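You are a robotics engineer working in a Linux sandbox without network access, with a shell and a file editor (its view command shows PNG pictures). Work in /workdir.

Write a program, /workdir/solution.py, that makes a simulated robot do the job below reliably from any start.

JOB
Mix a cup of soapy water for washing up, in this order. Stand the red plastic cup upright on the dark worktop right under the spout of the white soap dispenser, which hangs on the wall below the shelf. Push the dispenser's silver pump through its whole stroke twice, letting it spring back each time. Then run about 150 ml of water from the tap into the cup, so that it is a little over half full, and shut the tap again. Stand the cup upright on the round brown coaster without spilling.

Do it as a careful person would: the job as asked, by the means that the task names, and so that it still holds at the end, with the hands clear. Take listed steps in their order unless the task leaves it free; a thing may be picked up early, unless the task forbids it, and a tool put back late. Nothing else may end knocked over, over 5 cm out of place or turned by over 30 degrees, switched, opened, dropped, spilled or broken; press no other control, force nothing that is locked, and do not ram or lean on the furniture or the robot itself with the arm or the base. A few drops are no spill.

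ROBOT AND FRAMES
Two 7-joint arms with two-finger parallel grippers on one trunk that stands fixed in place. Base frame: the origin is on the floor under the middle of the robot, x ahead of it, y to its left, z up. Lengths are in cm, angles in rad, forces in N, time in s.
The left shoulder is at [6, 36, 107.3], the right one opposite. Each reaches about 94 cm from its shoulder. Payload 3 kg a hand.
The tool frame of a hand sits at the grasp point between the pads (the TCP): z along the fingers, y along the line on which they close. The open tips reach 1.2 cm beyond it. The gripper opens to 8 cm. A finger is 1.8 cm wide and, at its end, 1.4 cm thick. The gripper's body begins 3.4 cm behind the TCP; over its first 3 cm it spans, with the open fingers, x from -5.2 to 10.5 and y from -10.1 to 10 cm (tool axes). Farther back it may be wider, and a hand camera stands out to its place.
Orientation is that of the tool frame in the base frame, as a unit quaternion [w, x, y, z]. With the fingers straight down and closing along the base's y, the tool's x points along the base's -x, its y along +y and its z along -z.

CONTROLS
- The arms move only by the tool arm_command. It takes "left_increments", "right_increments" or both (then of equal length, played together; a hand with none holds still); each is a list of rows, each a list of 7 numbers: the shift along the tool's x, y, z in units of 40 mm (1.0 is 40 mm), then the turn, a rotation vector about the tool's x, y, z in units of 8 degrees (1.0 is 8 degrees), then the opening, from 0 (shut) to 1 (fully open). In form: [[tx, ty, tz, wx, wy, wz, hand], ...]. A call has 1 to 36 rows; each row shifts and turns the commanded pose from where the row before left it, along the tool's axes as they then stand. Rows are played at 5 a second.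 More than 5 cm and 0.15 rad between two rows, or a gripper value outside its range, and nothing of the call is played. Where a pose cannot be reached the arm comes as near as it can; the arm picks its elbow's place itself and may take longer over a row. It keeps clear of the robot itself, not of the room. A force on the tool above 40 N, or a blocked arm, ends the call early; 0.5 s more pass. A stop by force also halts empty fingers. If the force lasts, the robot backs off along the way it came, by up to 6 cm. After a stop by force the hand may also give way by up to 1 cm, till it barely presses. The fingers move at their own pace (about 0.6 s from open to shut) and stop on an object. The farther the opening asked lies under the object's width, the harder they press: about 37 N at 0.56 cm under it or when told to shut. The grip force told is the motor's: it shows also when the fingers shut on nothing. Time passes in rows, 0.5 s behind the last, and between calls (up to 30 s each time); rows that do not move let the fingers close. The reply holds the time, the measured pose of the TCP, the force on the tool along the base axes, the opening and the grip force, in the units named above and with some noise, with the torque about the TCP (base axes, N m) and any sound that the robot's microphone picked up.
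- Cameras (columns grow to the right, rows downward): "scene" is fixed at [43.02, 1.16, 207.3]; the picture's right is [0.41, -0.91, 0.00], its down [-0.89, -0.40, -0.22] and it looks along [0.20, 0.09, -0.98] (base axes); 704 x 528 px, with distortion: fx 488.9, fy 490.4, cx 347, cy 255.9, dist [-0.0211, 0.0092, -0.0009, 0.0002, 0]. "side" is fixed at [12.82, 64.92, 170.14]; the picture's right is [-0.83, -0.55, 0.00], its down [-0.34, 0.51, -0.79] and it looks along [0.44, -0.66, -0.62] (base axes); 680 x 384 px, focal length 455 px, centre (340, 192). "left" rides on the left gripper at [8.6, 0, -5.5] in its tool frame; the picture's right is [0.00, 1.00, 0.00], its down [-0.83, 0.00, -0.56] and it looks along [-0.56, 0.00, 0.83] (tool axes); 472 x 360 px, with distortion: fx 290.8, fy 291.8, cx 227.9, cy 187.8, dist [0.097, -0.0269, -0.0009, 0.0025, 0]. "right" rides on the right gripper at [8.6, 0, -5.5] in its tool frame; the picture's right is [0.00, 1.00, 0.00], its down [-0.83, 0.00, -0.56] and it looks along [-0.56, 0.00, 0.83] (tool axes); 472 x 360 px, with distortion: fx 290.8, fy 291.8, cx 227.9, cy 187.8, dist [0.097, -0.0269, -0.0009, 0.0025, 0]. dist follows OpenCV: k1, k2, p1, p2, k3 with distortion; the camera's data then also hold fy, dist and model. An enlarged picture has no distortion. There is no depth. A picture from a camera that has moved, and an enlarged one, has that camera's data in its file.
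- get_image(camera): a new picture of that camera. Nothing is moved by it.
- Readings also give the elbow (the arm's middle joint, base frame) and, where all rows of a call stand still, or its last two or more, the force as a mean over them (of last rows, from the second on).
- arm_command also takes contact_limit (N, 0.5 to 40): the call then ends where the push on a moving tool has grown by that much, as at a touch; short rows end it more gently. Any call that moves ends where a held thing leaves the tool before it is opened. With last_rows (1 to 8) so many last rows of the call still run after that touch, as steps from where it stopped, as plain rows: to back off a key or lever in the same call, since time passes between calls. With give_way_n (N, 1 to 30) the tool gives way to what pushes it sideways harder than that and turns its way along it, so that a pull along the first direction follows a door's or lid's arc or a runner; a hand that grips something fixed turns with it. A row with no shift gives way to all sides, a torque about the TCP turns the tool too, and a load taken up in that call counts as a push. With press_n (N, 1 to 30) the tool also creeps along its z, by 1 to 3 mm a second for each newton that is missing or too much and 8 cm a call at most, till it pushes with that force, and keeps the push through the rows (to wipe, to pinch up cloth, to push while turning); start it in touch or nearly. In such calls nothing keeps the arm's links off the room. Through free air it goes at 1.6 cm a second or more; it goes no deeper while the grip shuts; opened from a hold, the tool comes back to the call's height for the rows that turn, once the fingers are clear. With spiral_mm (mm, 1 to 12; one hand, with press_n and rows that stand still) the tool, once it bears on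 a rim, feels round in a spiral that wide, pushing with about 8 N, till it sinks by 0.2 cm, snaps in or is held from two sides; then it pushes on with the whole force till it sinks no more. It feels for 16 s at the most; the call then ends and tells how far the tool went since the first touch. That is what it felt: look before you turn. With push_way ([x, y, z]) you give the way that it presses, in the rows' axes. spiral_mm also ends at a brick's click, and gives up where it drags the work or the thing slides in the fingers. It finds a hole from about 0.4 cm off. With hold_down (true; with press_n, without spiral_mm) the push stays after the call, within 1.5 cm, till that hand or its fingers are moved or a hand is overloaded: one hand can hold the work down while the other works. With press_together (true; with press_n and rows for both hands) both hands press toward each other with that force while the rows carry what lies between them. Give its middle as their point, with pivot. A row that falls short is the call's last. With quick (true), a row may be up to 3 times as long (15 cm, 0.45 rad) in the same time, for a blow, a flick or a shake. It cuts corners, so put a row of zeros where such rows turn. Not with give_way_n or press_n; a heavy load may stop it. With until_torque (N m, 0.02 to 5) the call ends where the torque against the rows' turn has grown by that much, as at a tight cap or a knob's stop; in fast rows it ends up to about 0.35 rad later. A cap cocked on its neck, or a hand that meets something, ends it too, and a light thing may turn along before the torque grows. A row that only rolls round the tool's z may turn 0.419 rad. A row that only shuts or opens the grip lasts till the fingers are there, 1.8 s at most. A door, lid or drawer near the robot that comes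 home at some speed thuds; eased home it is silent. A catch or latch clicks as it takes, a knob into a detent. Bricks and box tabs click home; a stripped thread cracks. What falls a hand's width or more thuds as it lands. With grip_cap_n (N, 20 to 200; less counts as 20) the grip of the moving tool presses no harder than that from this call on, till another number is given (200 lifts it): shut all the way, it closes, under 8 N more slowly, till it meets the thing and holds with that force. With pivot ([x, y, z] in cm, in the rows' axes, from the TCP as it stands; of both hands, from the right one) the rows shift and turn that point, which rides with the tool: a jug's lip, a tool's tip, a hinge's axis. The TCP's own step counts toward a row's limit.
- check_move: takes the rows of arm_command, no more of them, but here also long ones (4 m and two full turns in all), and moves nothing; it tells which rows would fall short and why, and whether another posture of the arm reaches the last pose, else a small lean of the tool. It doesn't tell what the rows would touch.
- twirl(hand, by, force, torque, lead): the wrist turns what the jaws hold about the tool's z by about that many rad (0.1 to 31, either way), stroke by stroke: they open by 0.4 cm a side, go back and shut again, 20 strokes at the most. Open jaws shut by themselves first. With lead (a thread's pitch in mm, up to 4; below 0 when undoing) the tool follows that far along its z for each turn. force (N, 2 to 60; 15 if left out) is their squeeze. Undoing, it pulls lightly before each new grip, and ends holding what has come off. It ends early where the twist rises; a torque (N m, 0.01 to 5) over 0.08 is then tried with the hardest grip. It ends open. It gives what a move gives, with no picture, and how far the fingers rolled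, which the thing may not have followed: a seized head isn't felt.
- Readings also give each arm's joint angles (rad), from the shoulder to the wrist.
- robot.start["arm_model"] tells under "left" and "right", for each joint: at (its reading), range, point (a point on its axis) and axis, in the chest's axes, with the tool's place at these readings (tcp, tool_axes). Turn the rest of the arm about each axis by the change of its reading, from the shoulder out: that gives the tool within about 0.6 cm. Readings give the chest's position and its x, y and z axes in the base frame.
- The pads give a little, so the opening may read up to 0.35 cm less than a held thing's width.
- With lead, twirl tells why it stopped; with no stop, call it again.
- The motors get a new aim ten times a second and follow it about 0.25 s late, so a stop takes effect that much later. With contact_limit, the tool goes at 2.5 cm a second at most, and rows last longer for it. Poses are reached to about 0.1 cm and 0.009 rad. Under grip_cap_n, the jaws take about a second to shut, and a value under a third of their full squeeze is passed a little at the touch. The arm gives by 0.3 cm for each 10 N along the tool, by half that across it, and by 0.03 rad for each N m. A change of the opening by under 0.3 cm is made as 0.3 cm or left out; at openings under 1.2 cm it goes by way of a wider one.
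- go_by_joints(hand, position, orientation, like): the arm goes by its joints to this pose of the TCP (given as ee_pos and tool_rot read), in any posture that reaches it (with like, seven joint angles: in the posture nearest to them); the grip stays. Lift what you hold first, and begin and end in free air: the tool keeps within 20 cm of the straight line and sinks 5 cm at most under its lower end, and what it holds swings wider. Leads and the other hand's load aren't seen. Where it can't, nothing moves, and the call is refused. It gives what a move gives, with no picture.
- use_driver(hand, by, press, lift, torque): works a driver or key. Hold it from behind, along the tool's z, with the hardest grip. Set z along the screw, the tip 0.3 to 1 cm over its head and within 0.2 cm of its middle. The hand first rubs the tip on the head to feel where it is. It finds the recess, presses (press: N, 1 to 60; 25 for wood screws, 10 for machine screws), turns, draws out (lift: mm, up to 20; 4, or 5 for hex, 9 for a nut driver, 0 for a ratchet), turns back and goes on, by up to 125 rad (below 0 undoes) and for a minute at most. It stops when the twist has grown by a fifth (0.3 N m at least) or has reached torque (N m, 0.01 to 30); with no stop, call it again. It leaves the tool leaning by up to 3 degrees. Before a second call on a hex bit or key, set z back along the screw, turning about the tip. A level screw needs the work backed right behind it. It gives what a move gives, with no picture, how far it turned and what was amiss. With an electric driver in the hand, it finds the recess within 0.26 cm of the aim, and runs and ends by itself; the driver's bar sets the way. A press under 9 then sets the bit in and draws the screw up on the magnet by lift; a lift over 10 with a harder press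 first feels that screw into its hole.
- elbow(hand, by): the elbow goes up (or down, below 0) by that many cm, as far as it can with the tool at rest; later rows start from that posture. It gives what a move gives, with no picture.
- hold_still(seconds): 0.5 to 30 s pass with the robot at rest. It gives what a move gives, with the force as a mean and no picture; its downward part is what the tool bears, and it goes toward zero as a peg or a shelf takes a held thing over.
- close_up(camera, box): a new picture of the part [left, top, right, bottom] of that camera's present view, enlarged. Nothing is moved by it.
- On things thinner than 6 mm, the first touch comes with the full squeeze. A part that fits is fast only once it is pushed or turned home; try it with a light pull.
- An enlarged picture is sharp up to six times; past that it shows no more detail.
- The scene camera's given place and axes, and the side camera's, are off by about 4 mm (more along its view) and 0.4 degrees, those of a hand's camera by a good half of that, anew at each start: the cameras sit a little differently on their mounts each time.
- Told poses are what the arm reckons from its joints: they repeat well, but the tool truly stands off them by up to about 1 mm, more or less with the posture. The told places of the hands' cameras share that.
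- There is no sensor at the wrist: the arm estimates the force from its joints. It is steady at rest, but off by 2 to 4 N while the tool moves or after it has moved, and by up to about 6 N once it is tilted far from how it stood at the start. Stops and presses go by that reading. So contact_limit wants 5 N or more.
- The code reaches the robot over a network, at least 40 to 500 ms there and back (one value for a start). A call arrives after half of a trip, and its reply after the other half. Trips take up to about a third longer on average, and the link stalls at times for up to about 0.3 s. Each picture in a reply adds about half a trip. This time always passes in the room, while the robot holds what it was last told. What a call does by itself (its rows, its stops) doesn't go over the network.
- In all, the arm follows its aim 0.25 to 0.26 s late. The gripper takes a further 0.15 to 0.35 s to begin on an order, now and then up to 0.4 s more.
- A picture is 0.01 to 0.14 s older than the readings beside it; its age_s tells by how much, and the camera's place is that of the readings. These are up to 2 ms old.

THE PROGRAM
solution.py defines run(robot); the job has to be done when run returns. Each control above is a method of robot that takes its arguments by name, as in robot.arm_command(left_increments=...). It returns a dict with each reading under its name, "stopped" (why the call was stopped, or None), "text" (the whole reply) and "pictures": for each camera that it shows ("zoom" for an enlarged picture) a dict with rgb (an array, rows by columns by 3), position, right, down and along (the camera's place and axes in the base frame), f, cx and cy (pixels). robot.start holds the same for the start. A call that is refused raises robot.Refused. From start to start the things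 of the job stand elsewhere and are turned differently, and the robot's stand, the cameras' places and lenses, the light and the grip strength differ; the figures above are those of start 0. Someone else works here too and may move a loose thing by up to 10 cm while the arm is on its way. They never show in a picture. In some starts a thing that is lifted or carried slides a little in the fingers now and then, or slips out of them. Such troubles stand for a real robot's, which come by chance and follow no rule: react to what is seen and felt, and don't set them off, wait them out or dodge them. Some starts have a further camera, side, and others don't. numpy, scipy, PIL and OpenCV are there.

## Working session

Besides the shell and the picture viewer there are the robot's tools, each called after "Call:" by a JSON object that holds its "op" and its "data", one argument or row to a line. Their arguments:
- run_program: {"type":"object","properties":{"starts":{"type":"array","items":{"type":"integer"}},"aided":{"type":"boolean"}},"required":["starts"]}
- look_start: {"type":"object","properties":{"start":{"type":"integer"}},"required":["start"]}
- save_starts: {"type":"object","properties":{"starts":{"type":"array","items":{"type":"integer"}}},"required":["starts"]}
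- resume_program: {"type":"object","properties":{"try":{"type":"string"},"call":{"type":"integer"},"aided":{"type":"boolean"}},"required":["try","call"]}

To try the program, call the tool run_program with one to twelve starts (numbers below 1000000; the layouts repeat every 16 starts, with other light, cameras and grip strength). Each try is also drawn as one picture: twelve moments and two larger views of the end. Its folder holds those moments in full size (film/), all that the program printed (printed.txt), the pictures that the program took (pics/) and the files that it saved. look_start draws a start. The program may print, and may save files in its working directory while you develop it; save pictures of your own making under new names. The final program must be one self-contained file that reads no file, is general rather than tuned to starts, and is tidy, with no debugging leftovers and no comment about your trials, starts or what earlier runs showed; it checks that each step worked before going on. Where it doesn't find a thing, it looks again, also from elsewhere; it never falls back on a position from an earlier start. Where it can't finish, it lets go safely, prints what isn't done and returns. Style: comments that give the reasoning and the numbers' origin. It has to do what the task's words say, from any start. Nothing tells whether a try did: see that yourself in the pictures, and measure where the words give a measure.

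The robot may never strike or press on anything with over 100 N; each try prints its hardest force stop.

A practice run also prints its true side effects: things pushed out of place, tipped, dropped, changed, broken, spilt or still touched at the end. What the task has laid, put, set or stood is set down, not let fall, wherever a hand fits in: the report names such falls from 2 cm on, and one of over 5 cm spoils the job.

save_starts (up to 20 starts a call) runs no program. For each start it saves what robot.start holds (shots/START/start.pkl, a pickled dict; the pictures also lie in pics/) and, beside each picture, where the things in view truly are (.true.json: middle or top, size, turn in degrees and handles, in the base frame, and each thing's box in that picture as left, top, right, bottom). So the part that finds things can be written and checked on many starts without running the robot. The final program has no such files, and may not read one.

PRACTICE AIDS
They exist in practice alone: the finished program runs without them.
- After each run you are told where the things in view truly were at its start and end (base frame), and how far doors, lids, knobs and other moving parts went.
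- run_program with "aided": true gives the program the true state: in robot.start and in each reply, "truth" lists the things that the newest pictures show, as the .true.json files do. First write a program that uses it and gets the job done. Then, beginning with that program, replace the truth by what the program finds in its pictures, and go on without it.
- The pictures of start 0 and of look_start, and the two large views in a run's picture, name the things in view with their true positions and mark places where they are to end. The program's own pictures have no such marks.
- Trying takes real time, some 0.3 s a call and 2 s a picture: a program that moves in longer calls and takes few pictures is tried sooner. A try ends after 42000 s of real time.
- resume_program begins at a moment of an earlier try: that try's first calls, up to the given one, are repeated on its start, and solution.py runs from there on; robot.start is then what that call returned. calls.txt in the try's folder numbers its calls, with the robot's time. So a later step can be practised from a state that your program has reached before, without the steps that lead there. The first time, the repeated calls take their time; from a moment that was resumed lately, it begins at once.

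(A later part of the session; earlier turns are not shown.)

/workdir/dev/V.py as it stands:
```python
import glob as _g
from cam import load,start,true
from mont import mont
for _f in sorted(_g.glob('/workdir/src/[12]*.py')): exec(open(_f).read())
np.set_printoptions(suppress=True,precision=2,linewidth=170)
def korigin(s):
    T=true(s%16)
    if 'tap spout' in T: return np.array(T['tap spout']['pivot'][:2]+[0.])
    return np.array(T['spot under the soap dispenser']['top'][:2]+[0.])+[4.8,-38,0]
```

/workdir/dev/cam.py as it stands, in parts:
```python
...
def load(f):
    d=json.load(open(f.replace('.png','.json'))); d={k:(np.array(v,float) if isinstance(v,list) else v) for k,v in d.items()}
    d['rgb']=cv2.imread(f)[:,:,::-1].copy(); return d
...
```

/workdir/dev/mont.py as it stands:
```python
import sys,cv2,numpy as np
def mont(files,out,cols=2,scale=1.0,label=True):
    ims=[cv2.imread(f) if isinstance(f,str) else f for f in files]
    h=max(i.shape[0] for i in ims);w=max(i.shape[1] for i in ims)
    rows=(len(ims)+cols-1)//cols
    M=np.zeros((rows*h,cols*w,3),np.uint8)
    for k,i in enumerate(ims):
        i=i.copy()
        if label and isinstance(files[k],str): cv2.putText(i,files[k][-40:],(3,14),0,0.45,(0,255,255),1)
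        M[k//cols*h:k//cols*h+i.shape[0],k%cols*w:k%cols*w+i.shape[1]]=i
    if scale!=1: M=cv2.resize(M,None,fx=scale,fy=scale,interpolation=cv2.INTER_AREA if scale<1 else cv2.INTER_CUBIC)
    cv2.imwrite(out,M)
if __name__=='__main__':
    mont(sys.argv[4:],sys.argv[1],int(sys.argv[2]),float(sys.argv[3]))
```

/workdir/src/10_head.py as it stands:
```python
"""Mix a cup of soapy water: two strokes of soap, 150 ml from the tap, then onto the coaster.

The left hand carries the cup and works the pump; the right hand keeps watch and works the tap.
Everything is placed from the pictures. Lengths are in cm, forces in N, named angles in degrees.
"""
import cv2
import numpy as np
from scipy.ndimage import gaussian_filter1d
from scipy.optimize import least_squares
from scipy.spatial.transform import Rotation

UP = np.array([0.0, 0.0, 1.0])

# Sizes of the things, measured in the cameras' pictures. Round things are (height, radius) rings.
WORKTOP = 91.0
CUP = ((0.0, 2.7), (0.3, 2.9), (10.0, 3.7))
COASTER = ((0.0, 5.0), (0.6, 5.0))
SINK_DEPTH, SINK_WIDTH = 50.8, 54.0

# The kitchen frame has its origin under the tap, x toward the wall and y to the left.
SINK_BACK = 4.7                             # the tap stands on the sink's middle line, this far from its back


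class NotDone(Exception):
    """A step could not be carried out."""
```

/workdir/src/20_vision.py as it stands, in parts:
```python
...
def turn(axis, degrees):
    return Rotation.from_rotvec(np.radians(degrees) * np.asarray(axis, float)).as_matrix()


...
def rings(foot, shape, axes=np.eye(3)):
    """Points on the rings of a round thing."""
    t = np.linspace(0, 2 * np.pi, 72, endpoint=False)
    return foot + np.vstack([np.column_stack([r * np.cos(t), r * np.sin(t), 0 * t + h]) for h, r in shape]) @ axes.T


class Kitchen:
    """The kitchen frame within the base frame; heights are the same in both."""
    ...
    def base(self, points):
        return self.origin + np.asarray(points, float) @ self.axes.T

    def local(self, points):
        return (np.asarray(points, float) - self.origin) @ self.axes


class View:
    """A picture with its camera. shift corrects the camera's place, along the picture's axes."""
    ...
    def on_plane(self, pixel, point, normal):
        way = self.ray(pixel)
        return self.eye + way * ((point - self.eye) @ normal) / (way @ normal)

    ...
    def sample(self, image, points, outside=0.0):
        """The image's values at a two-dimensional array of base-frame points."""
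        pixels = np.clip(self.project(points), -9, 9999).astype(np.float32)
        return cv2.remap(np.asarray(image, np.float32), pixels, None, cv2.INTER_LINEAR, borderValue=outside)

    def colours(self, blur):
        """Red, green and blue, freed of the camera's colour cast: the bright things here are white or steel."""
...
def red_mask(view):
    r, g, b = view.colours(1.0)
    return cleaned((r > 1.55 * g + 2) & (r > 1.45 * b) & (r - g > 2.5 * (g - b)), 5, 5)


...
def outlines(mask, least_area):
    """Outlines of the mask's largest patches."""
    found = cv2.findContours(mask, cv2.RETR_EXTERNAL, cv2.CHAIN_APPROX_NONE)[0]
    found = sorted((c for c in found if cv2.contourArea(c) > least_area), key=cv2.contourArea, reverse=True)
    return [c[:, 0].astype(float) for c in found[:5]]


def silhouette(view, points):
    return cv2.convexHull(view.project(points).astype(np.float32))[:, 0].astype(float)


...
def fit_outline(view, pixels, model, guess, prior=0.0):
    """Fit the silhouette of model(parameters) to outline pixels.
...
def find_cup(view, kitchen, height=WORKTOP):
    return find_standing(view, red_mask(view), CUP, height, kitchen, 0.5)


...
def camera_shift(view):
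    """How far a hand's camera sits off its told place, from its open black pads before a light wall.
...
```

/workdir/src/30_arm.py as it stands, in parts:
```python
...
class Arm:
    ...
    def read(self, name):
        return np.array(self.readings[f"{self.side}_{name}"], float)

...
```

View /tmp/m.jpg

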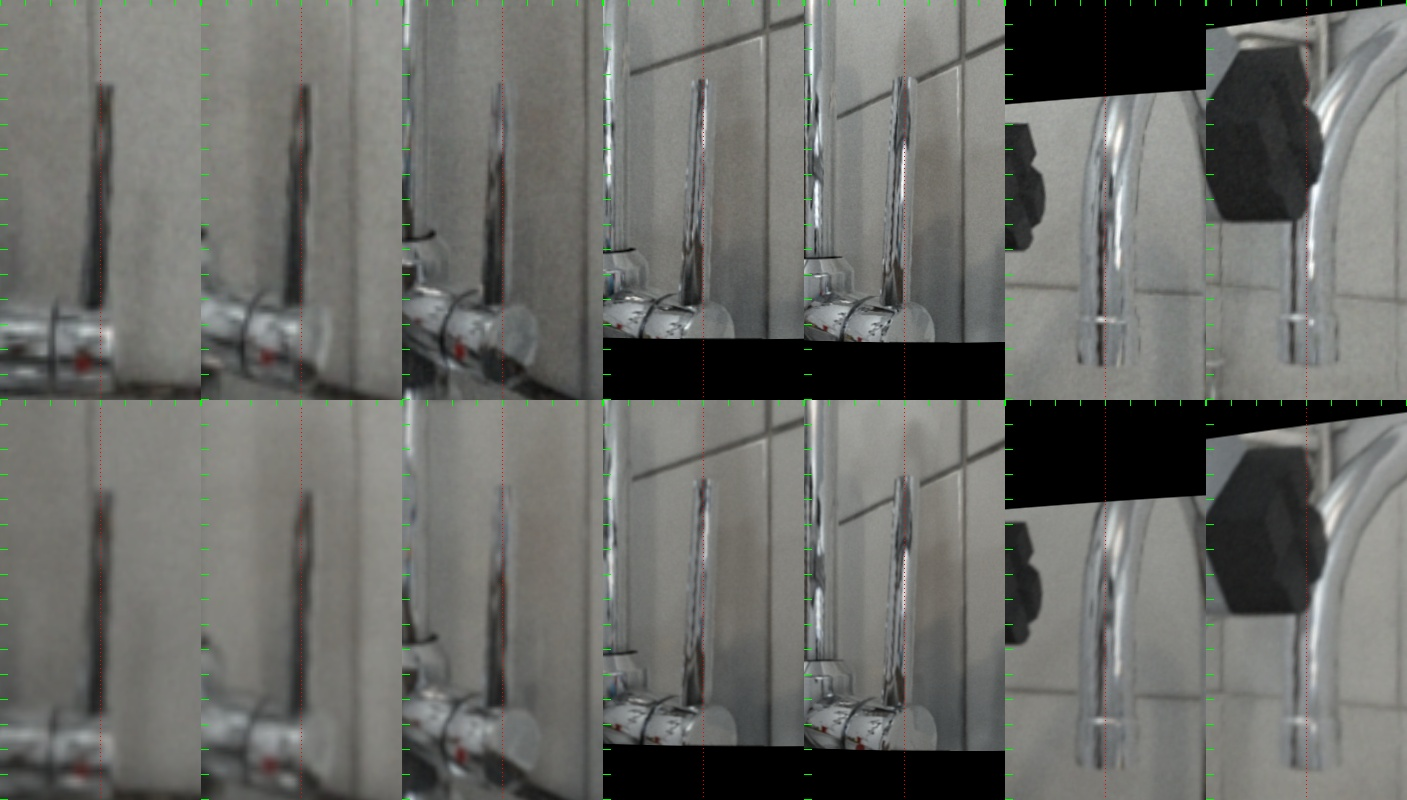

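```bash
cd /workdir && cat >> src/20_vision.py <<'E'
def crossing(sightings):
    """The point nearest to the lines of sight (eye, point), and by how much they miss it."""
    across = [np.eye(3) - np.outer(p - eye, p - eye) / np.sum((p - eye) ** 2) for eye, p in sightings]
    point = np.linalg.solve(sum(across), sum(a @ eye for a, (eye, _) in zip(across, sightings)))
    return point, max(np.linalg.norm(a @ (point - eye)) for a, (eye, _) in zip(across, sightings))


def find_tube(view, low, high, radius, reach):
    """How far a chrome tube lies beside the line low-high, as a vector across the view, or None.

    Chrome has no colour of its own, but it is streaked lengthwise while the tiles behind it are plain.
    """
    cell = 0.04
    side = np.cross(UP, low - view.eye)
    side /= np.linalg.norm(side)
    offsets = np.arange(-1, 1, cell / (reach + radius + 1)) * (reach + radius + 1)
    points = np.linspace(low, high, 60)[:, None] + offsets[:, None] * side
    shade = cv2.GaussianBlur(np.log(view.sample(view.grey, points) + 10), (0, 0), sigmaX=1, sigmaY=3)
    streaks = np.tanh(np.abs(np.gradient(shade, cell, axis=1)) / 0.6).mean(axis=0)
    out = np.abs(offsets - offsets[:, None]) - radius
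    within, beside = out < 0, (out > 0) & (out < 0.6)
    contrast = within @ streaks / within.sum(axis=1) - beside @ streaks / beside.sum(axis=1)
    contrast = np.where(np.abs(offsets) < reach, gaussian_filter1d(contrast, 1.5), 0)
    global LAST; LAST = contrast.max()  #DEV
    return offsets[np.argmax(contrast)] * side if contrast.max() > 0.15 else None


def find_button(view, kitchen):
    """The middle of the pump's round face, sought under the dispenser's green label, or None."""
    face, normal = kitchen.base([BUTTON_X, 0, 0]), kitchen.axes[:, 0]
    r, g, b = view.colours(1.0)
    pixels = np.argwhere((g > 1.15 * r + 4) & (g > 1.08 * b + 2))[:, ::-1]
    if len(pixels) < 25:
        return None
    label = view.on_plane(np.median(pixels, axis=0), face + LABEL_BEHIND * normal, normal)
    cell = 0.05
    ups, sides = np.arange(-12, -1, cell), np.arange(-4, 4, cell)
    points = label - LABEL_BEHIND * normal + ups[:, None, None] * UP + sides[:, None] * kitchen.axes[:, 1]
    shade = cv2.GaussianBlur(np.log(view.sample(view.grey, points) + 10), (0, 0), 1.5)
    slope_up, slope_side = np.gradient(shade, cell)
    # Round the true middle the shade steps across the rim everywhere, and hardly changes along it.
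    score = np.zeros(shade.shape)
    for angle in np.linspace(0, 2 * np.pi, 48, endpoint=False):
        s, c = np.sin(angle), np.cos(angle)
        edge = np.tanh(2 * (np.abs(s * slope_up + c * slope_side) - np.abs(c * slope_up - s * slope_side)))
        score += np.roll(edge, (-round(s * BUTTON_RADIUS / cell), -round(c * BUTTON_RADIUS / cell)), (0, 1)) / 48
    global LAST; LAST = score.max(), kitchen.local(label), len(pixels)  #DEV
    return points[np.unravel_index(np.argmax(score), score.shape)] if score.max() > 0.3 else None


E
cat >> /tmp/consts <<'E'
E
python3 - <<'E'
p='/workdir/src/10_head.py'; s=open(p).read()
s=s.replace("""this far from its back
""","""this far from its back
BUTTON_X, BUTTON_RADIUS, LABEL_BEHIND = -4.0, 1.5, 3.0
""")
open(p,'w').write(s)
E
cat > /tmp/a.py <<'E'
import sys; sys.path.insert(0,'/workdir/dev')
import V
from V import *
import glob
for s in (0,1,3,4,18,27,6,9,21,22,25,29):
    o=korigin(s); fs=sorted(glob.glob(f'runs/008_start{s}/pics/*_right.png'))[1:]
    sh=camera_shift(View(load(fs[0])))
    Vs=[View(load(f),sh) for f in fs]
    def t(v,a,b,r,reach):
        d=find_tube(v,o+a,o+b,r,reach)
        return '%5.2f(%.2f)'%(np.nan if d is None else np.linalg.norm(d)*np.sign(d[1]),V.LAST)
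    print(s,'lever',*[t(v,[0,-6.25,99.5],[0,-6.55,106],0.55,1.5) for v in Vs],'out',*[t(v,[-19,0,112],[-19,0,116],1.2,4) for v in Vs[1:3]],'riser',*[t(v,[0,0,102],[0,0,110],1.1,2) for v in Vs[1:]])
for R in (1.3,1.4,1.5,1.6):
  V.BUTTON_RADIUS=R; print(R)
  for s in (0,1,3,4,18,27):
    o=korigin(s); fs=sorted(glob.glob(f'runs/008_start{s}/pics/*_left.png'))[1:]
    sh=camera_shift(View(load(fs[0]))); K=Kitchen(o,0)
    Vs=[View(load(f),sh) for f in fs]; S=[]
    for v in Vs:
        p=find_button(v,K)
        print(None if p is None else p-o,'%.2f'%V.LAST[0],V.LAST[1][1:],V.LAST[2],end=' ') if R==1.4 else print('%.2f'%V.LAST[0],end=' ')
        if p is not None: S.append((v.eye,p))
    if len(S)>1: c,m=crossing(S); print(c-o,round(m,2))
E
python3 /tmp/a.py
```

```text
0 lever -0.41(0.44) -0.09(0.60)  0.03(0.59)  0.15(0.52)  0.23(0.47)  0.03(0.53) out  0.00(0.36) -0.20(0.40) riser -0.02(0.56)  0.10(0.54) -0.02(0.47) -0.02(0.52) -0.02(0.43)
1 lever -0.41(0.46) -0.13(0.66) -0.05(0.64)  0.03(0.56)  0.07(0.55)  0.03(0.55) out -0.12(0.40) -0.24(0.49) riser -0.06(0.61)  0.06(0.49) -0.06(0.48) -0.14(0.56) -0.10(0.45)
3 lever -0.45(0.47) -0.09(0.55) -0.09(0.60)  0.07(0.47)  0.15(0.45) -0.05(0.54) out  0.04(0.34) -0.32(0.42) riser  0.06(0.49)  0.06(0.46)  0.02(0.40) -0.10(0.54) -0.14(0.43)
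4 lever -0.09(0.52) -0.01(0.61)  0.03(0.53)  0.07(0.56)  0.11(0.57)  0.11(0.58) out -0.12(0.39) -0.16(0.44) riser  0.02(0.63)  0.14(0.64)  0.10(0.51)  0.02(0.53) -0.06(0.48)
18 lever -0.25(0.38) -0.05(0.54) -0.01(0.54)  0.11(0.50)  0.07(0.49) -0.05(0.53) out -4.00(0.35) -0.28(0.38) riser  0.02(0.55)  0.18(0.50)  0.06(0.44) -0.10(0.53) -0.10(0.51)
27 lever -0.37(0.52) -0.09(0.59) -0.01(0.59)  0.15(0.54)  0.11(0.49) -0.05(0.54) out  0.04(0.38) -0.24(0.44) riser  0.02(0.50)  0.18(0.50)  0.18(0.48) -0.02(0.54) -0.06(0.45)
6 lever -0.41(0.41) -0.13(0.51) out  0.00(0.34) riser  0.06(0.37)
9 lever -0.21(0.43) -0.01(0.63) out  0.04(0.40) riser  0.06(0.58)
21 lever -0.29(0.45)  0.07(0.61) out  0.08(0.38) riser  0.14(0.61)
22 lever -0.33(0.51) -0.05(0.65) out -4.00(0.40) riser  0.02(0.59)
25 lever -0.25(0.46)  0.03(0.60) out -4.00(0.38) riser  0.10(0.59)
29 lever -0.21(0.45) -0.01(0.60) out -4.00(0.40) riser  0.10(0.59)
1.3Traceback (most recent call last):
  File "/tmp/a.py", line 21, in <module>
    print(None if p is None else p-o,'%.2f'%V.LAST[0],V.LAST[1][1:],V.LAST[2],end=' ') if R==1.4 else print('%.2f'%V.LAST[0],end=' ')
                                                                                                                   ~~~~~~^^^
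IndexError: invalid index to scalar variable.
```

```bash
cd /workdir && cat > /tmp/b.py <<'E'
import sys; sys.path.insert(0,'/workdir/dev')
import V
from V import *
import glob
ims=[]
for s in (0,1,3,4,18,27):
    o=korigin(s); fs=sorted(glob.glob(f'runs/008_start{s}/pics/*_left.png'))[1:]
    sh=camera_shift(View(load(fs[0]))); K=Kitchen(o,0)
    for f in fs:
        v=View(load(f),sh); r,g,b=v.colours(1.0)
        m=np.minimum(g/r,g/b); m2=g/np.sqrt(r*b)
        print(s,[(m>t).sum() for t in (1.03,1.05,1.08,1.12,1.2)],[((g-np.maximum(r,b))>t).sum() for t in (4,6,8,10,14)])
        ups,sides=np.arange(135,115,-.05),np.arange(44,32,-.05)
        P=o+[-4,0,0]+ups[:,None,None]*UP+sides[:,None]*np.array([0,1,0])
        im=v.sample(v.rgb,P)[:,:,::-1].clip(0,255).astype(np.uint8).copy(); im[262,::5]=(0,0,255); im[::5,120]=(0,0,255)
        if s in(0,3,4,27): ims.append(im)
mont(ims,'/tmp/m.jpg',6)
E
python3 /tmp/b.py | sed 's/np.int64//g'
```

```text
0 [(520), (408), (257), (45), (0)] [(593), (493), (411), (327), (82)]
0 [(1303), (1021), (699), (403), (25)] [(1322), (1120), (909), (669), (155)]
0 [(1312), (1042), (742), (469), (58)] [(1359), (1171), (967), (770), (343)]
1 [(496), (380), (176), (12), (0)] [(586), (487), (419), (330), (104)]
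1 [(1242), (976), (667), (312), (9)] [(1362), (1206), (1017), (828), (402)]
1 [(1302), (1033), (701), (365), (22)] [(1475), (1284), (1106), (931), (561)]
3 [(582), (470), (365), (216), (4)] [(640), (554), (496), (441), (326)]
3 [(1360), (1116), (865), (642), (361)] [(1383), (1255), (1137), (1009), (764)]
3 [(1374), (1145), (906), (683), (403)] [(1441), (1301), (1180), (1070), (825)]
4 [(520), (391), (199), (13), (0)] [(598), (506), (443), (361), (142)]
4 [(1334), (1043), (740), (424), (18)] [(1342), (1220), (1054), (875), (468)]
4 [(1434), (1128), (802), (482), (58)] [(1457), (1297), (1129), (939), (543)]
18 [(543), (442), (339), (189), (10)] [(574), (493), (424), (361), (185)]
18 [(1273), (1073), (840), (601), (298)] [(1317), (1181), (1036), (890), (575)]
18 [(1305), (1128), (887), (671), (375)] [(1379), (1225), (1092), (945), (673)]
27 [(554), (423), (270), (48), (0)] [(546), (464), (391), (288), (38)]
27 [(1317), (1045), (748), (501), (53)] [(1313), (1158), (988), (801), (378)]
27 [(1353), (1088), (797), (522), (75)] [(1373), (1212), (1046), (855), (429)]
```

View /tmp/m.jpg

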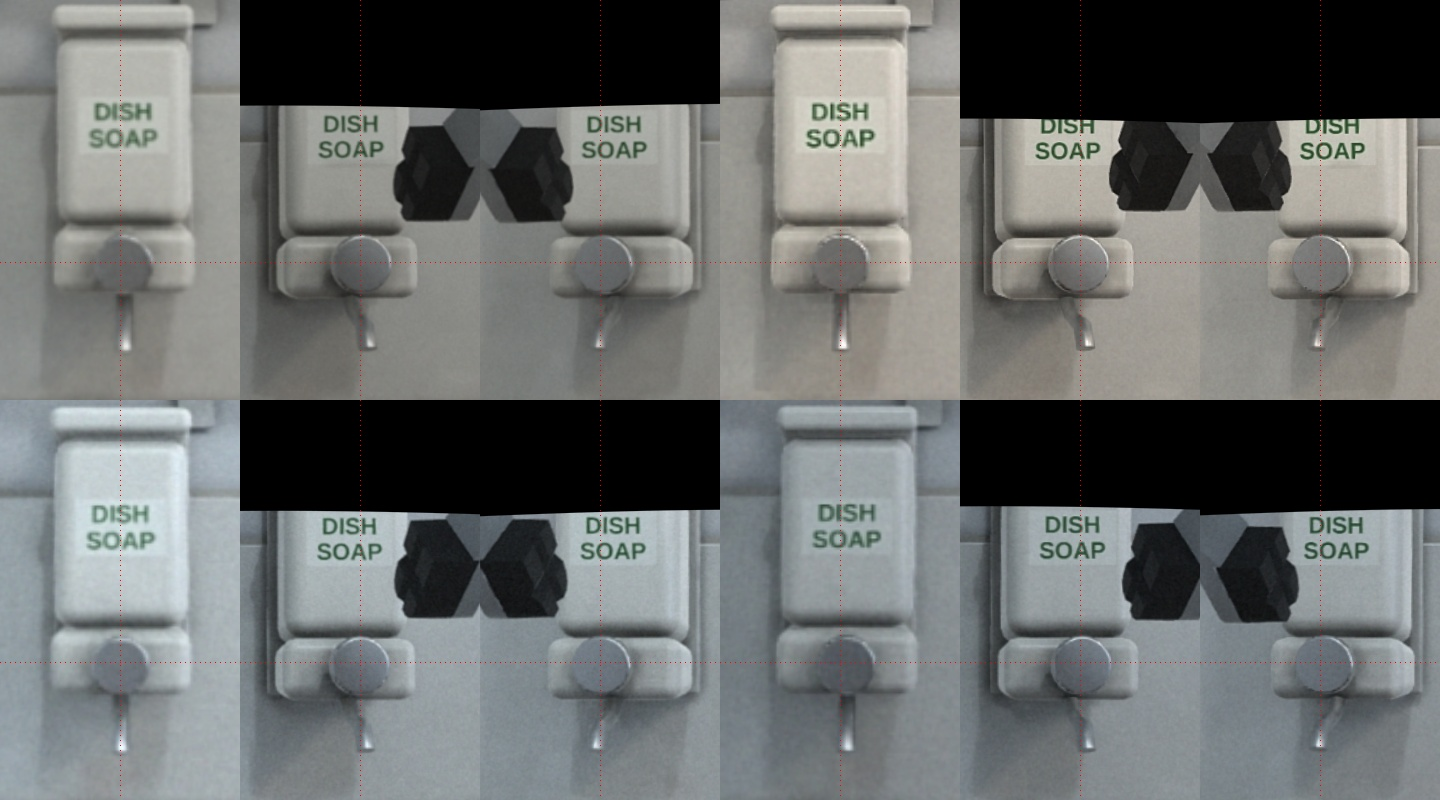

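```bash
cd /workdir && sed -i 's/(g > 1.15 \* r + 4) & (g > 1.08 \* b + 2)/g - np.maximum(r, b) > 8/' src/20_vision.py && sed -i 's/= -4.0, 1.5, 3.0/= -4.0, 1.4, 2.0/' src/10_head.py && python3 /tmp/a.py | tail -28
cat > /tmp/c.py <<'E'
import sys; sys.path.insert(0,'/workdir/dev')
import V
from V import *
import glob
fs=sorted(glob.glob('runs/004_start0/pics/*_left.png'))
sh=camera_shift(View(load('runs/008_start0/pics/017_left.png'))); K=Kitchen(korigin(0),0)
ims=[]
for f in fs:
    v=View(load(f),sh); c=find_cup(v,K); print(f[-12:],v.eye,c)
    im=v.rgb[:,:,::-1].astype(np.uint8).copy()
    for o in outlines(red_mask(v),60): im[o[:,1].astype(int),o[:,0].astype(int)]=(255,255,0)
    if c is not None: cv2.polylines(im,[silhouette(v,rings(c,CUP)).round().astype(np.int32)],True,(0,255,0))
    cv2.putText(im,f[-12:],(5,15),0,.5,(0,255,255)); ims.append(im)
mont(ims[:9],'/tmp/m.jpg',3)
E
python3 /tmp/c.py
```

```text
1.3
0.55 0.59 0.62 [ -4.12  37.91 121.82] 0.17
0.65 0.60 0.67 [ -3.97  38.   121.89] 0.06
0.65 0.57 0.67 [ -3.98  37.99 121.82] 0.1
0.73 0.58 0.70 [ -4.15  38.01 121.74] 0.08
0.77 0.59 0.68 [ -4.08  37.96 121.65] 0.07
0.60 0.58 0.71 [ -4.05  37.85 121.72] 0.16
1.4
[ -4.    37.83 121.69] 0.57 [ 38.03 128.64] 411 [ -4.    38.07 121.82] 0.67 [ 37.97 128.57] 909 [ -4.    37.82 121.84] 0.63 [ 37.97 128.59] 967 [ -3.69  37.91 121.77] 0.15
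[ -4.    40.18 122.33] 0.45 [ 38.03 128.63] 419 [ -4.    38.18 121.84] 0.70 [ 38.13 128.64] 1017 [ -4.    38.05 121.9 ] 0.70 [ 38.05 128.65] 1106 [ -3.93  38.84 122.03] 1.37
[ -4.    38.03 121.73] 0.62 [ 38.13 128.63] 496 [ -4.    38.2  121.81] 0.64 [ 38.15 128.51] 1137 [ -4.    38.01 121.86] 0.74 [ 38.01 128.51] 1180 [ -3.78  38.08 121.8 ] 0.11
[ -4.    37.89 121.75] 0.50 [ 38.04 128.55] 443 [ -4.    38.16 121.71] 0.67 [ 38.16 128.96] 1054 [ -4.    38.05 121.91] 0.68 [ 38.05 128.56] 1129 [ -3.88  38.03 121.79] 0.15
[ -4.    37.79 121.52] 0.62 [ 37.99 128.42] 424 [ -4.    38.23 121.68] 0.69 [ 38.13 128.43] 1036 [ -4.    38.01 121.73] 0.66 [ 38.01 128.43] 1092 [ -3.79  38.   121.64] 0.26
[ -4.    37.81 121.77] 0.53 [ 37.81 128.57] 391 [ -4.    38.09 121.76] 0.73 [ 37.94 128.56] 988 [ -4.    37.91 121.87] 0.70 [ 37.86 128.57] 1046 [ -3.75  37.94 121.79] 0.13
1.5
0.44 0.64 0.60 [ -4.15  38.7  121.94] 1.6
0.48 0.70 0.68 [ -3.94  38.68 122.01] 1.45
0.47 0.60 0.65 [ -4.78  37.14 121.92] 1.8
0.49 0.56 0.57 [ -4.46  38.8  121.92] 1.3
0.49 0.67 0.61 [ -4.32  38.04 121.63] 0.21
0.49 0.68 0.65 [ -3.8   38.52 121.91] 1.32
1.6
0.45 0.65 0.54 [ -4.07  38.16 121.6 ] 0.17
0.47 0.62 0.59 [ -3.6   38.17 121.65] 0.18
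0.46 0.65 0.60 [ -3.35  38.1  121.71] 0.33
0.44 0.63 0.57 [ -3.19  38.16 121.6 ] 0.39
0.46 0.65 0.57 [ -2.72  37.94 121.75] 0.16
0.45 0.61 0.59 [ -3.18  37.93 121.62] 0.35
000_left.png [ 26.17  22.03 151.06] [44.41 17.42 91.  ]
013_left.png [ 29.3    8.91 100.69] [44.36 17.57 91.  ]
016_left.png [35.47 12.39 97.54] None
019_left.png [35.48 12.33 97.53] None
027_left.png [67.64 20.97 99.49] None
034_left.png [ 59.59  20.83 100.6 ] [78.04 20.86 91.  ]
037_left.png [ 58.99  20.86 119.93] None
```

View /tmp/m.jpg

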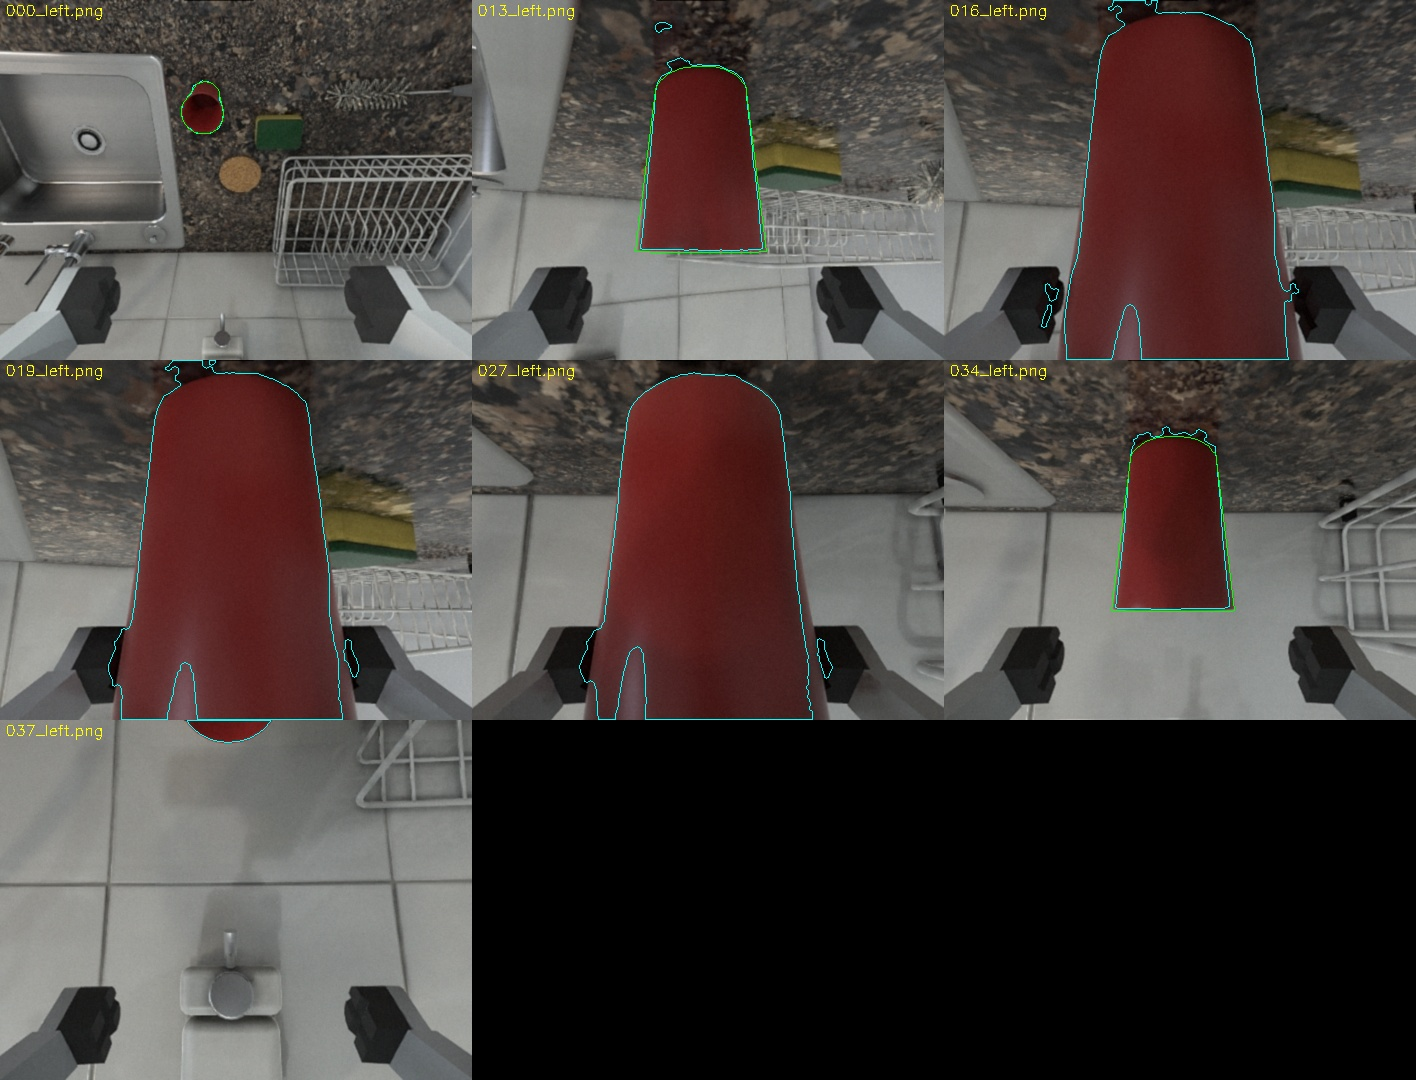

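```bash
cd /workdir && python3 - <<'E'
p='src/20_vision.py'; s=open(p).read()
a=s.index('def find_button')
s=s[:a]+'''def find_label(view, kitchen):
    """The middle of the dispenser's green lettering, or None."""
    r, g, b = view.colours(1.0)
    pixels = np.argwhere(g - np.maximum(r, b) > 8)[:, ::-1]
    if len(pixels) < 60:
        return None
    return view.on_plane(np.median(pixels, axis=0), kitchen.base([LABEL_X, 0, 0]), kitchen.axes[:, 0])


def find_button(view, kitchen, near):
    """The middle of the pump's round face within 2 cm of near, on the same upright plane, or None."""
    cell = 0.05
    steps = np.arange(-1, 1, cell / (2 + BUTTON_RADIUS)) * (2 + BUTTON_RADIUS)
    points = near + steps[:, None, None] * UP + steps[:, None] * kitchen.axes[:, 1]
    shade = cv2.GaussianBlur(np.log(view.sample(view.grey, points) + 10), (0, 0), 1.5)
    slope_up, slope_side = np.gradient(shade, cell)
    # The face is darker than its bevel and the white housing: all round its rim the shade rises outward.
    score = np.zeros(shade.shape)
    for angle in np.linspace(0, 2 * np.pi, 48, endpoint=False):
        s, c = np.sin(angle), np.cos(angle)
        edge = np.tanh(2 * np.maximum(s * slope_up + c * slope_side - np.abs(c * slope_up - s * slope_side), 0))
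        score += np.roll(edge, (-round(s * BUTTON_RADIUS / cell), -round(c * BUTTON_RADIUS / cell)), (0, 1)) / 48
    global LAST; LAST = score.max()  #DEV
    return points[np.unravel_index(np.argmax(score), score.shape)] if score.max() > 0.4 else None


def held_cup(view, grip, frame):
    """How the cup sits in the fingers, or None: its shift and tilt (about x and y) in the given frame."""
    def model(values):
        axes = frame @ turn([values[3], values[4], 0], 10)      # tens of degrees move it about as much as cm do
        return rings(grip + frame @ values[:3] - GRIP_HEIGHT * axes[:, 2], CUP, axes)

    patches = outlines(red_mask(view), 10000)
    if not patches:
        return None
    values, share, _ = fit_outline(view, patches[0], model, np.zeros(5), prior=2.0)
    global LAST; LAST = share  #DEV
    return values * [1, 1, 1, 10, 10] if share > 0.25 else None


'''
open(p,'w').write(s)
p='src/10_head.py'; s=open(p).read()
s=s.replace("BUTTON_X, BUTTON_RADIUS, LABEL_BEHIND = -4.0, 1.4, 2.0","LABEL_X, BUTTON_RADIUS, GRIP_HEIGHT = -2.0, 1.3, 8.1")
open(p,'w').write(s)
E
cat > /tmp/b.py <<'E'
import sys; sys.path.insert(0,'/workdir/dev')
import V
from V import *
import glob,pickle
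for R in (1.25,1.3,1.35):
  V.BUTTON_RADIUS=R; print(R)
  for s in (0,1,3,4,18,27):
    o=korigin(s); fs=sorted(glob.glob(f'runs/008_start{s}/pics/*_left.png'))[1:]
    sh=camera_shift(View(load(fs[0]))); K=Kitchen(o,0)
    Vs=[View(load(f),sh) for f in fs]; S=[]
    near=find_label(Vs[0],K)+[-2,0,-6.7]
    for v in Vs:
        p=find_button(v,K,near); print('%.2f'%V.LAST,end=' '); S.append((v.eye,p))
    find_button(v,K,near+[0,0,5]); print('(%.2f)'%V.LAST,end=' ')
    c,m=crossing(S[1:]); print(near-o,c-o,round(m,2))
sh=camera_shift(View(load('runs/008_start0/pics/017_left.png')))
CAM=np.array([[0,1,0],[-.829,0,-.559],[-.559,0,.829]])
for cup in [V.CUP,((0.0, 2.7), (0.3, 2.85), (10.0, 3.62)),((0.0, 2.75), (0.2, 2.85), (10.0, 3.55)),((0.0, 2.85), (10.0, 3.55))]:
  V.CUP=cup; print(cup)
  for n in ('013','034','000'):
    v=View(load(f'runs/004_start0/pics/{n}_left.png'),sh); print(find_cup(v,Kitchen(korigin(0),0)),end='')
  print()
  for n in ('016','019','027'):
    p=load(f'runs/004_start0/pics/{n}_left.png'); v=View(p,sh)
    R=v.axes.T@CAM; tcp=p['position']-R@[8.6,0,-5.5]
    print(held_cup(v,tcp+.8*R[:,2],R@turn([0,1,0],132).T),V.LAST)
L=pickle.load(open('runs/006_start0/log.pkl','rb'))
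for n,name,k,r in L:
    if name=='hold_still': print(r['text']); print(list(r)); break
E
python3 /tmp/b.py; tail -60 runs/006_start0/printed.txt | cut -c1-170
```

```text
1.25
0.45 0.44 0.32 (0.45) left go [77.4 21.  99.6] t 130.2 pos [76.83, 21.03, 99.95] F [0.0, -1.1, 0.3] gap 7.98 0.0
left grip t 131.9 pos [76.82, 21.03, 99.96] F [-0.2, -1.0, 0.4] gap 7.13 16.6
left go [ 77.4  21.  101.6] t 133.5 pos [76.81, 21.02, 101.87] F [1.2, -1.4, -1.0] gap 7.13 18.2
right go [ 45. -42. 132.] t 136.8 pos [45.05, -41.94, 131.94] F [-1.1, 1.5, 0.7] gap 8.0 0.1
right go [ 69.8 -37.5 110.8] t 140.1 pos [69.84, -37.41, 110.72] F [-2.1, -0.7, -0.7] gap 8.0 0.1
right go [ 79.2 -26.5 106.7] t 142.7 pos [79.29, -26.47, 106.57] F [-0.3, 0.1, -0.6] gap 8.0 0.0
   T {'name': 'tap spout', 'centre': [75.0, -17.0, 118.2], 'handles': [[63.8, -17.0, 114.6]], 'moves': 'turns', 'axis': [0.0, 0.0, 1.0], 'pivot': [82.8, -17.0, 100.2], 'n
right grip t 144.3 pos [79.26, -26.4, 106.63] F [0.2, 0.0, -0.1] gap 3.22 0.1
right go [ 82.6 -23.7 104.9] t 147.1 pos [82.55, -23.66, 104.85] F [-1.2, -0.1, -1.4] gap 3.22 0.0
right grip t 149.3 pos [82.54, -23.64, 104.86] F [-0.8, -0.2, -1.4] gap 1.22 18.8
left go [ 59.4  12.2 101.6] t 152.9 pos [58.83, 12.25, 101.87] F [0.5, -0.8, 0.0] gap 7.13 18.5
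left go [ 62.7 -15.4 101.6] t 157.8 pos [61.94, -14.6, 101.85] F [0.5, 0.3, 0.1] gap 7.13 17.9
   T {'name': 'plastic cup', 'centre': [62.7, -15.6, 97.9], 'size': [7.4, 7.2, 10.0], 'yaw': 7.0, 'tilt': 0, 'foot_top_z': [92.8, 102.9]}
   T {'name': 'tap lever', 'centre': [82.8, -23.0, 98.2], 'handles': [[82.8, -23.5, 104.7]], 'moves': 'turns', 'axis': [0.0, -1.0, 0.0], 'pivot': [82.8, -21.6, 96.2], 'no
   T {'name': 'tap spout', 'centre': [75.0, -17.0, 118.2], 'handles': [[63.8, -17.0, 114.6]], 'moves': 'turns', 'axis': [0.0, 0.0, 1.0], 'pivot': [82.8, -17.0, 100.2], 'n
160.7 [0.59, 0.46, 0.43]
right go [ 82.3 -23.7 104.9] t 161.9 pos [82.32, -23.64, 104.87] F [2.2, 0.1, -1.1] gap 1.22 19.7
   T {'name': 'tap lever', 'centre': [82.7, -23.0, 98.2], 'handles': [[82.6, -23.5, 104.7]], 'moves': 'turns', 'axis': [0.0, -1.0, 0.0], 'pivot': [82.8, -21.6, 96.2], 'no

    2 [(163.3, 2), (164.8, 2), (166.3, 5)]
right go [ 82.  -23.7 104.9] t 167.5 pos [82.04, -23.66, 104.85] F [1.4, -0.4, 0.0] gap 1.22 19.8
   T {'name': 'tap lever', 'centre': [82.7, -23.0, 98.2], 'handles': [[82.3, -23.5, 104.7]], 'moves': 'turns', 'axis': [0.0, -1.0, 0.0], 'pivot': [82.8, -21.6, 96.2], 'no

    4 [(169.0, 64), (170.4, 68), (171.9, 74)]
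right go [ 81.7 -23.7 104.8] t 173.1 pos [81.72, -23.63, 104.81] F [2.8, -0.4, -0.8] gap 1.22 19.8
   T {'name': 'tap lever', 'centre': [82.6, -23.0, 98.2], 'handles': [[82.0, -23.5, 104.7]], 'moves': 'turns', 'axis': [0.0, -1.0, 0.0], 'pivot': [82.8, -21.6, 96.2], 'no

    6 [(174.5, 74), (175.9, 85), (177.4, 95)]
right go [ 81.4 -23.7 104.8] t 178.6 pos [81.44, -23.64, 104.77] F [2.9, -1.2, -0.5] gap 1.22 19.5
   T {'name': 'tap lever', 'centre': [82.5, -23.0, 98.2], 'handles': [[81.7, -23.5, 104.7]], 'moves': 'turns', 'axis': [0.0, -1.0, 0.0], 'pivot': [82.8, -21.6, 96.2], 'no

    8 [(180.1, 119), (181.5, 134), (183.0, 149)]
(185.4, 173)
right go [ 82.6 -23.7 104.9] t 187.3 pos [82.27, -23.6, 104.86] F [-11.1, -3.4, -0.7] gap 1.17 17.8
   T {'name': 'tap lever', 'centre': [82.7, -23.0, 98.2], 'handles': [[82.5, -23.5, 104.7]], 'moves': 'turns', 'axis': [0.0, -1.0, 0.0], 'pivot': [82.8, -21.6, 96.2], 'no

    189.2 199
    191.0 199
    192.9 203
right go [ 82.7 -23.7 104.9] t 194.8 pos [82.32, -23.6, 104.86] F [-9.7, -2.8, -0.4] gap 1.17 18.0
   T {'name': 'tap lever', 'centre': [82.7, -23.0, 98.2], 'handles': [[82.6, -23.5, 104.7]], 'moves': 'turns', 'axis': [0.0, -1.0, 0.0], 'pivot': [82.8, -21.6, 96.2], 'no
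right go [ 82.8 -23.7 104.9] t 196.7 pos [82.35, -23.6, 104.86] F [-12.2, -2.2, -0.7] gap 1.17 17.9
   T {'name': 'tap lever', 'centre': [82.7, -23.0, 98.2], 'handles': [[82.6, -23.5, 104.7]], 'moves': 'turns', 'axis': [0.0, -1.0, 0.0], 'pivot': [82.8, -21.6, 96.2], 'no
right go [ 82.9 -23.7 104.9] t 198.6 pos [82.5, -23.62, 104.86] F [-12.0, -1.9, -0.8] gap 1.2 18.5
   T {'name': 'tap lever', 'centre': [82.8, -23.0, 98.2], 'handles': [[82.7, -23.5, 104.7]], 'moves': 'turns', 'axis': [0.0, -1.0, 0.0], 'pivot': [82.8, -21.6, 96.2], 'no
right go [ 83.  -23.7 104.9] t 200.7 pos [82.53, -23.62, 104.86] F [-12.5, -1.5, -0.9] gap 1.2 18.7
   T {'name': 'tap lever', 'centre': [82.8, -23.0, 98.2], 'handles': [[82.7, -23.5, 104.7]], 'moves': 'turns', 'axis': [0.0, -1.0, 0.0], 'pivot': [82.8, -21.6, 96.2], 'no
right go [ 83.1 -23.7 104.9] t 202.5 pos [82.58, -23.6, 104.85] F [-14.1, -2.3, -1.1] gap 1.22 19.4
   T {'name': 'tap lever', 'centre': [82.8, -23.0, 98.2], 'handles': [[82.8, -23.5, 104.7]], 'moves': 'turns', 'axis': [0.0, -1.0, 0.0], 'pivot': [82.8, -21.6, 96.2], 'no
right go [ 83.2 -23.7 104.9] t 204.4 pos [82.58, -23.6, 104.85] F [-16.3, -2.6, -3.1] gap 1.22 18.9
   T {'name': 'tap lever', 'centre': [82.8, -23.0, 98.2], 'handles': [[82.8, -23.5, 104.7]], 'moves': 'turns', 'axis': [0.0, -1.0, 0.0], 'pivot': [82.8, -21.6, 96.2], 'no
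right go [ 83.3 -23.7 104.9] t 206.2 pos [82.58, -23.6, 104.85] F [-19.5, -3.6, -3.3] gap 1.22 19.1
   T {'name': 'tap lever', 'centre': [82.8, -23.0, 98.2], 'handles': [[82.8, -23.5, 104.7]], 'moves': 'turns', 'axis': [0.0, -1.0, 0.0], 'pivot': [82.8, -21.6, 96.2], 'no
right go [ 83.4 -23.7 104.9] t 208.1 pos [82.6, -23.58, 104.86] F [-22.7, -3.1, -3.2] gap 1.22 19.4
   T {'name': 'tap lever', 'centre': [82.8, -23.0, 98.2], 'handles': [[82.8, -23.5, 104.7]], 'moves': 'turns', 'axis': [0.0, -1.0, 0.0], 'pivot': [82.8, -21.6, 96.2], 'no
right grip t 210.5 pos [82.6, -23.57, 104.86] F [-1.6, -0.9, -1.0] gap 3.17 0.1
right go [ 79.2 -26.5 106.7] t 212.5 pos [79.04, -26.37, 106.82] F [-0.2, -0.6, -0.6] gap 3.17 0.0
   T {'name': 'tap lever', 'centre': [82.8, -23.0, 98.2], 'handles': [[82.8, -23.5, 104.7]], 'moves': 'turns', 'axis': [0.0, -1.0, 0.0], 'pivot': [82.8, -21.6, 96.2], 'no
right go [ 69.8 -37.5 110.8] t 214.7 pos [69.57, -37.4, 110.97] F [-0.4, -0.3, -1.7] gap 3.17 0.0
[2.14, -0.974, -1.806, 1.984, 0.178, -0.101, -1.21] [-2.278, -0.752, 2.695, 1.255, -2.053, -0.574, 2.089]Traceback (most recent call last):
  File "/tmp/b.py", line 15, in <module>
    c,m=crossing(S[1:]); print(near-o,c-o,round(m,2))
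        ~~~~~~~~^^^^^^^
  File "<string>", line 244, in crossing
TypeError: unsupported operand type(s) for -: 'NoneType' and 'float'
```

```bash
cd /workdir && python3 - <<'E'
p='src/20_vision.py'; s=open(p).read()
s=s.replace("    # The face is darker than its bevel and the white housing: all round its rim the shade rises outward.\n","    # All round the true middle the shade steps across the rim, and hardly changes along it.\n")
s=s.replace("np.tanh(2 * np.maximum(s * slope_up + c * slope_side - np.abs(c * slope_up - s * slope_side), 0))","np.tanh(2 * (np.abs(s * slope_up + c * slope_side) - np.abs(c * slope_up - s * slope_side)))")
open(p,'w').write(s)
E
python3 /tmp/b.py
```

```text
1.25
0.48 0.60 0.56 (0.51) [ -4.    38.03 121.94] [ -4.    37.93 121.76] 0.02
0.66 0.57 0.58 (0.56) [ -4.    38.03 121.93] [ -3.91  38.01 121.81] 0.03
0.64 0.60 0.58 (0.59) [ -4.    38.13 121.93] [ -4.    37.98 121.81] 0.02
0.71 0.59 0.61 (0.56) [ -4.    38.04 121.85] [ -4.    37.99 121.7 ] 0.0
0.76 0.66 0.60 (0.51) [ -4.    37.99 121.72] [ -3.82  37.99 121.65] 0.03
0.53 0.54 0.60 (0.53) [ -4.    37.81 121.87] [ -3.91  37.89 121.72] 0.0
1.3
0.55 0.58 0.62 (0.51) [ -4.    38.03 121.94] [ -3.92  37.96 121.89] 0.05
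0.65 0.61 0.66 (0.58) [ -4.    38.03 121.93] [ -3.92  38.06 121.91] 0.08
0.65 0.58 0.68 (0.62) [ -4.    38.13 121.93] [ -3.92  38.05 121.81] 0.03
0.73 0.58 0.69 (0.59) [ -4.    38.04 121.85] [ -4.    38.04 121.8 ] 0.05
0.77 0.59 0.67 (0.51) [ -4.    37.99 121.72] [ -3.91  38.02 121.75] 0.03
0.60 0.57 0.70 (0.53) [ -4.    37.81 121.87] [ -4.    37.91 121.77] 0.05
1.35
0.57 0.57 0.68 (0.50) [ -4.    38.03 121.94] [ -3.92  37.96 121.92] 0.08
0.59 0.64 0.74 (0.53) [ -4.    38.03 121.93] [ -3.83  38.08 121.81] 0.08
0.63 0.62 0.75 (0.60) [ -4.    38.13 121.93] [ -3.92  38.05 121.86] 0.03
0.65 0.59 0.76 (0.55) [ -4.    38.04 121.85] [ -3.74  38.12 121.8 ] 0.0
0.72 0.59 0.74 (0.51) [ -4.    37.99 121.72] [ -3.82  38.04 121.75] 0.03
0.59 0.60 0.71 (0.52) [ -4.    37.81 121.87] [ -3.64  38.02 121.81] 0.03
((0.0, 2.7), (0.3, 2.9), (10.0, 3.7))
[44.36 17.57 91.  ][78.04 20.86 91.  ][44.41 17.42 91.  ]
[ 0.72 -0.01 -0.46  0.4   2.08] 0.7519604642515382
[ 0.81 -0.04 -0.62  0.44  1.95] 0.6836419365741674
[ 0.98 -0.06 -0.48  0.43  3.8 ] 0.7319527344309702
((0.0, 2.7), (0.3, 2.85), (10.0, 3.62))
[44.27 17.53 91.  ][77.82 20.86 91.  ][44.42 17.4  91.  ]
[ 0.49 -0.   -0.25  0.3   2.21] 0.7271784463362637
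[ 0.38 -0.12 -0.92  2.03 -4.03] 0.5333711016917297
[ 0.74 -0.05 -0.29  0.37  3.71] 0.7177865419616143
((0.0, 2.75), (0.2, 2.85), (10.0, 3.55))
[44.27 17.53 91.  ][77.84 20.86 91.  ][44.37 17.37 91.  ]
[ 0.32 -0.01 -0.93  0.58 -2.49] 0.6443755154766164
[ 0.19 -0.12 -0.9   2.21 -5.95] 0.5264698344829345
[ 0.29 -0.16 -0.71  2.96 -6.76] 0.5955989339246371
((0.0, 2.85), (10.0, 3.55))
[44.35 17.58 91.  ][77.93 20.86 91.  ][44.42 17.36 91.  ]
[ 0.33 -0.01 -0.92  0.6  -2.79] 0.639729634881863
[ 0.18 -0.13 -0.87  2.46 -6.86] 0.511471082170968
[ 0.28 -0.17 -0.68  3.14 -7.63] 0.5933327544362621Traceback (most recent call last):
  File "/tmp/b.py", line 27, in <module>
    L=pickle.load(open('runs/006_start0/log.pkl','rb'))
                  ~~~~^^^^^^^^^^^^^^^^^^^^^^^^^^^^^^^^
FileNotFoundError: [Errno 2] No such file or directory: 'runs/006_start0/log.pkl'
```

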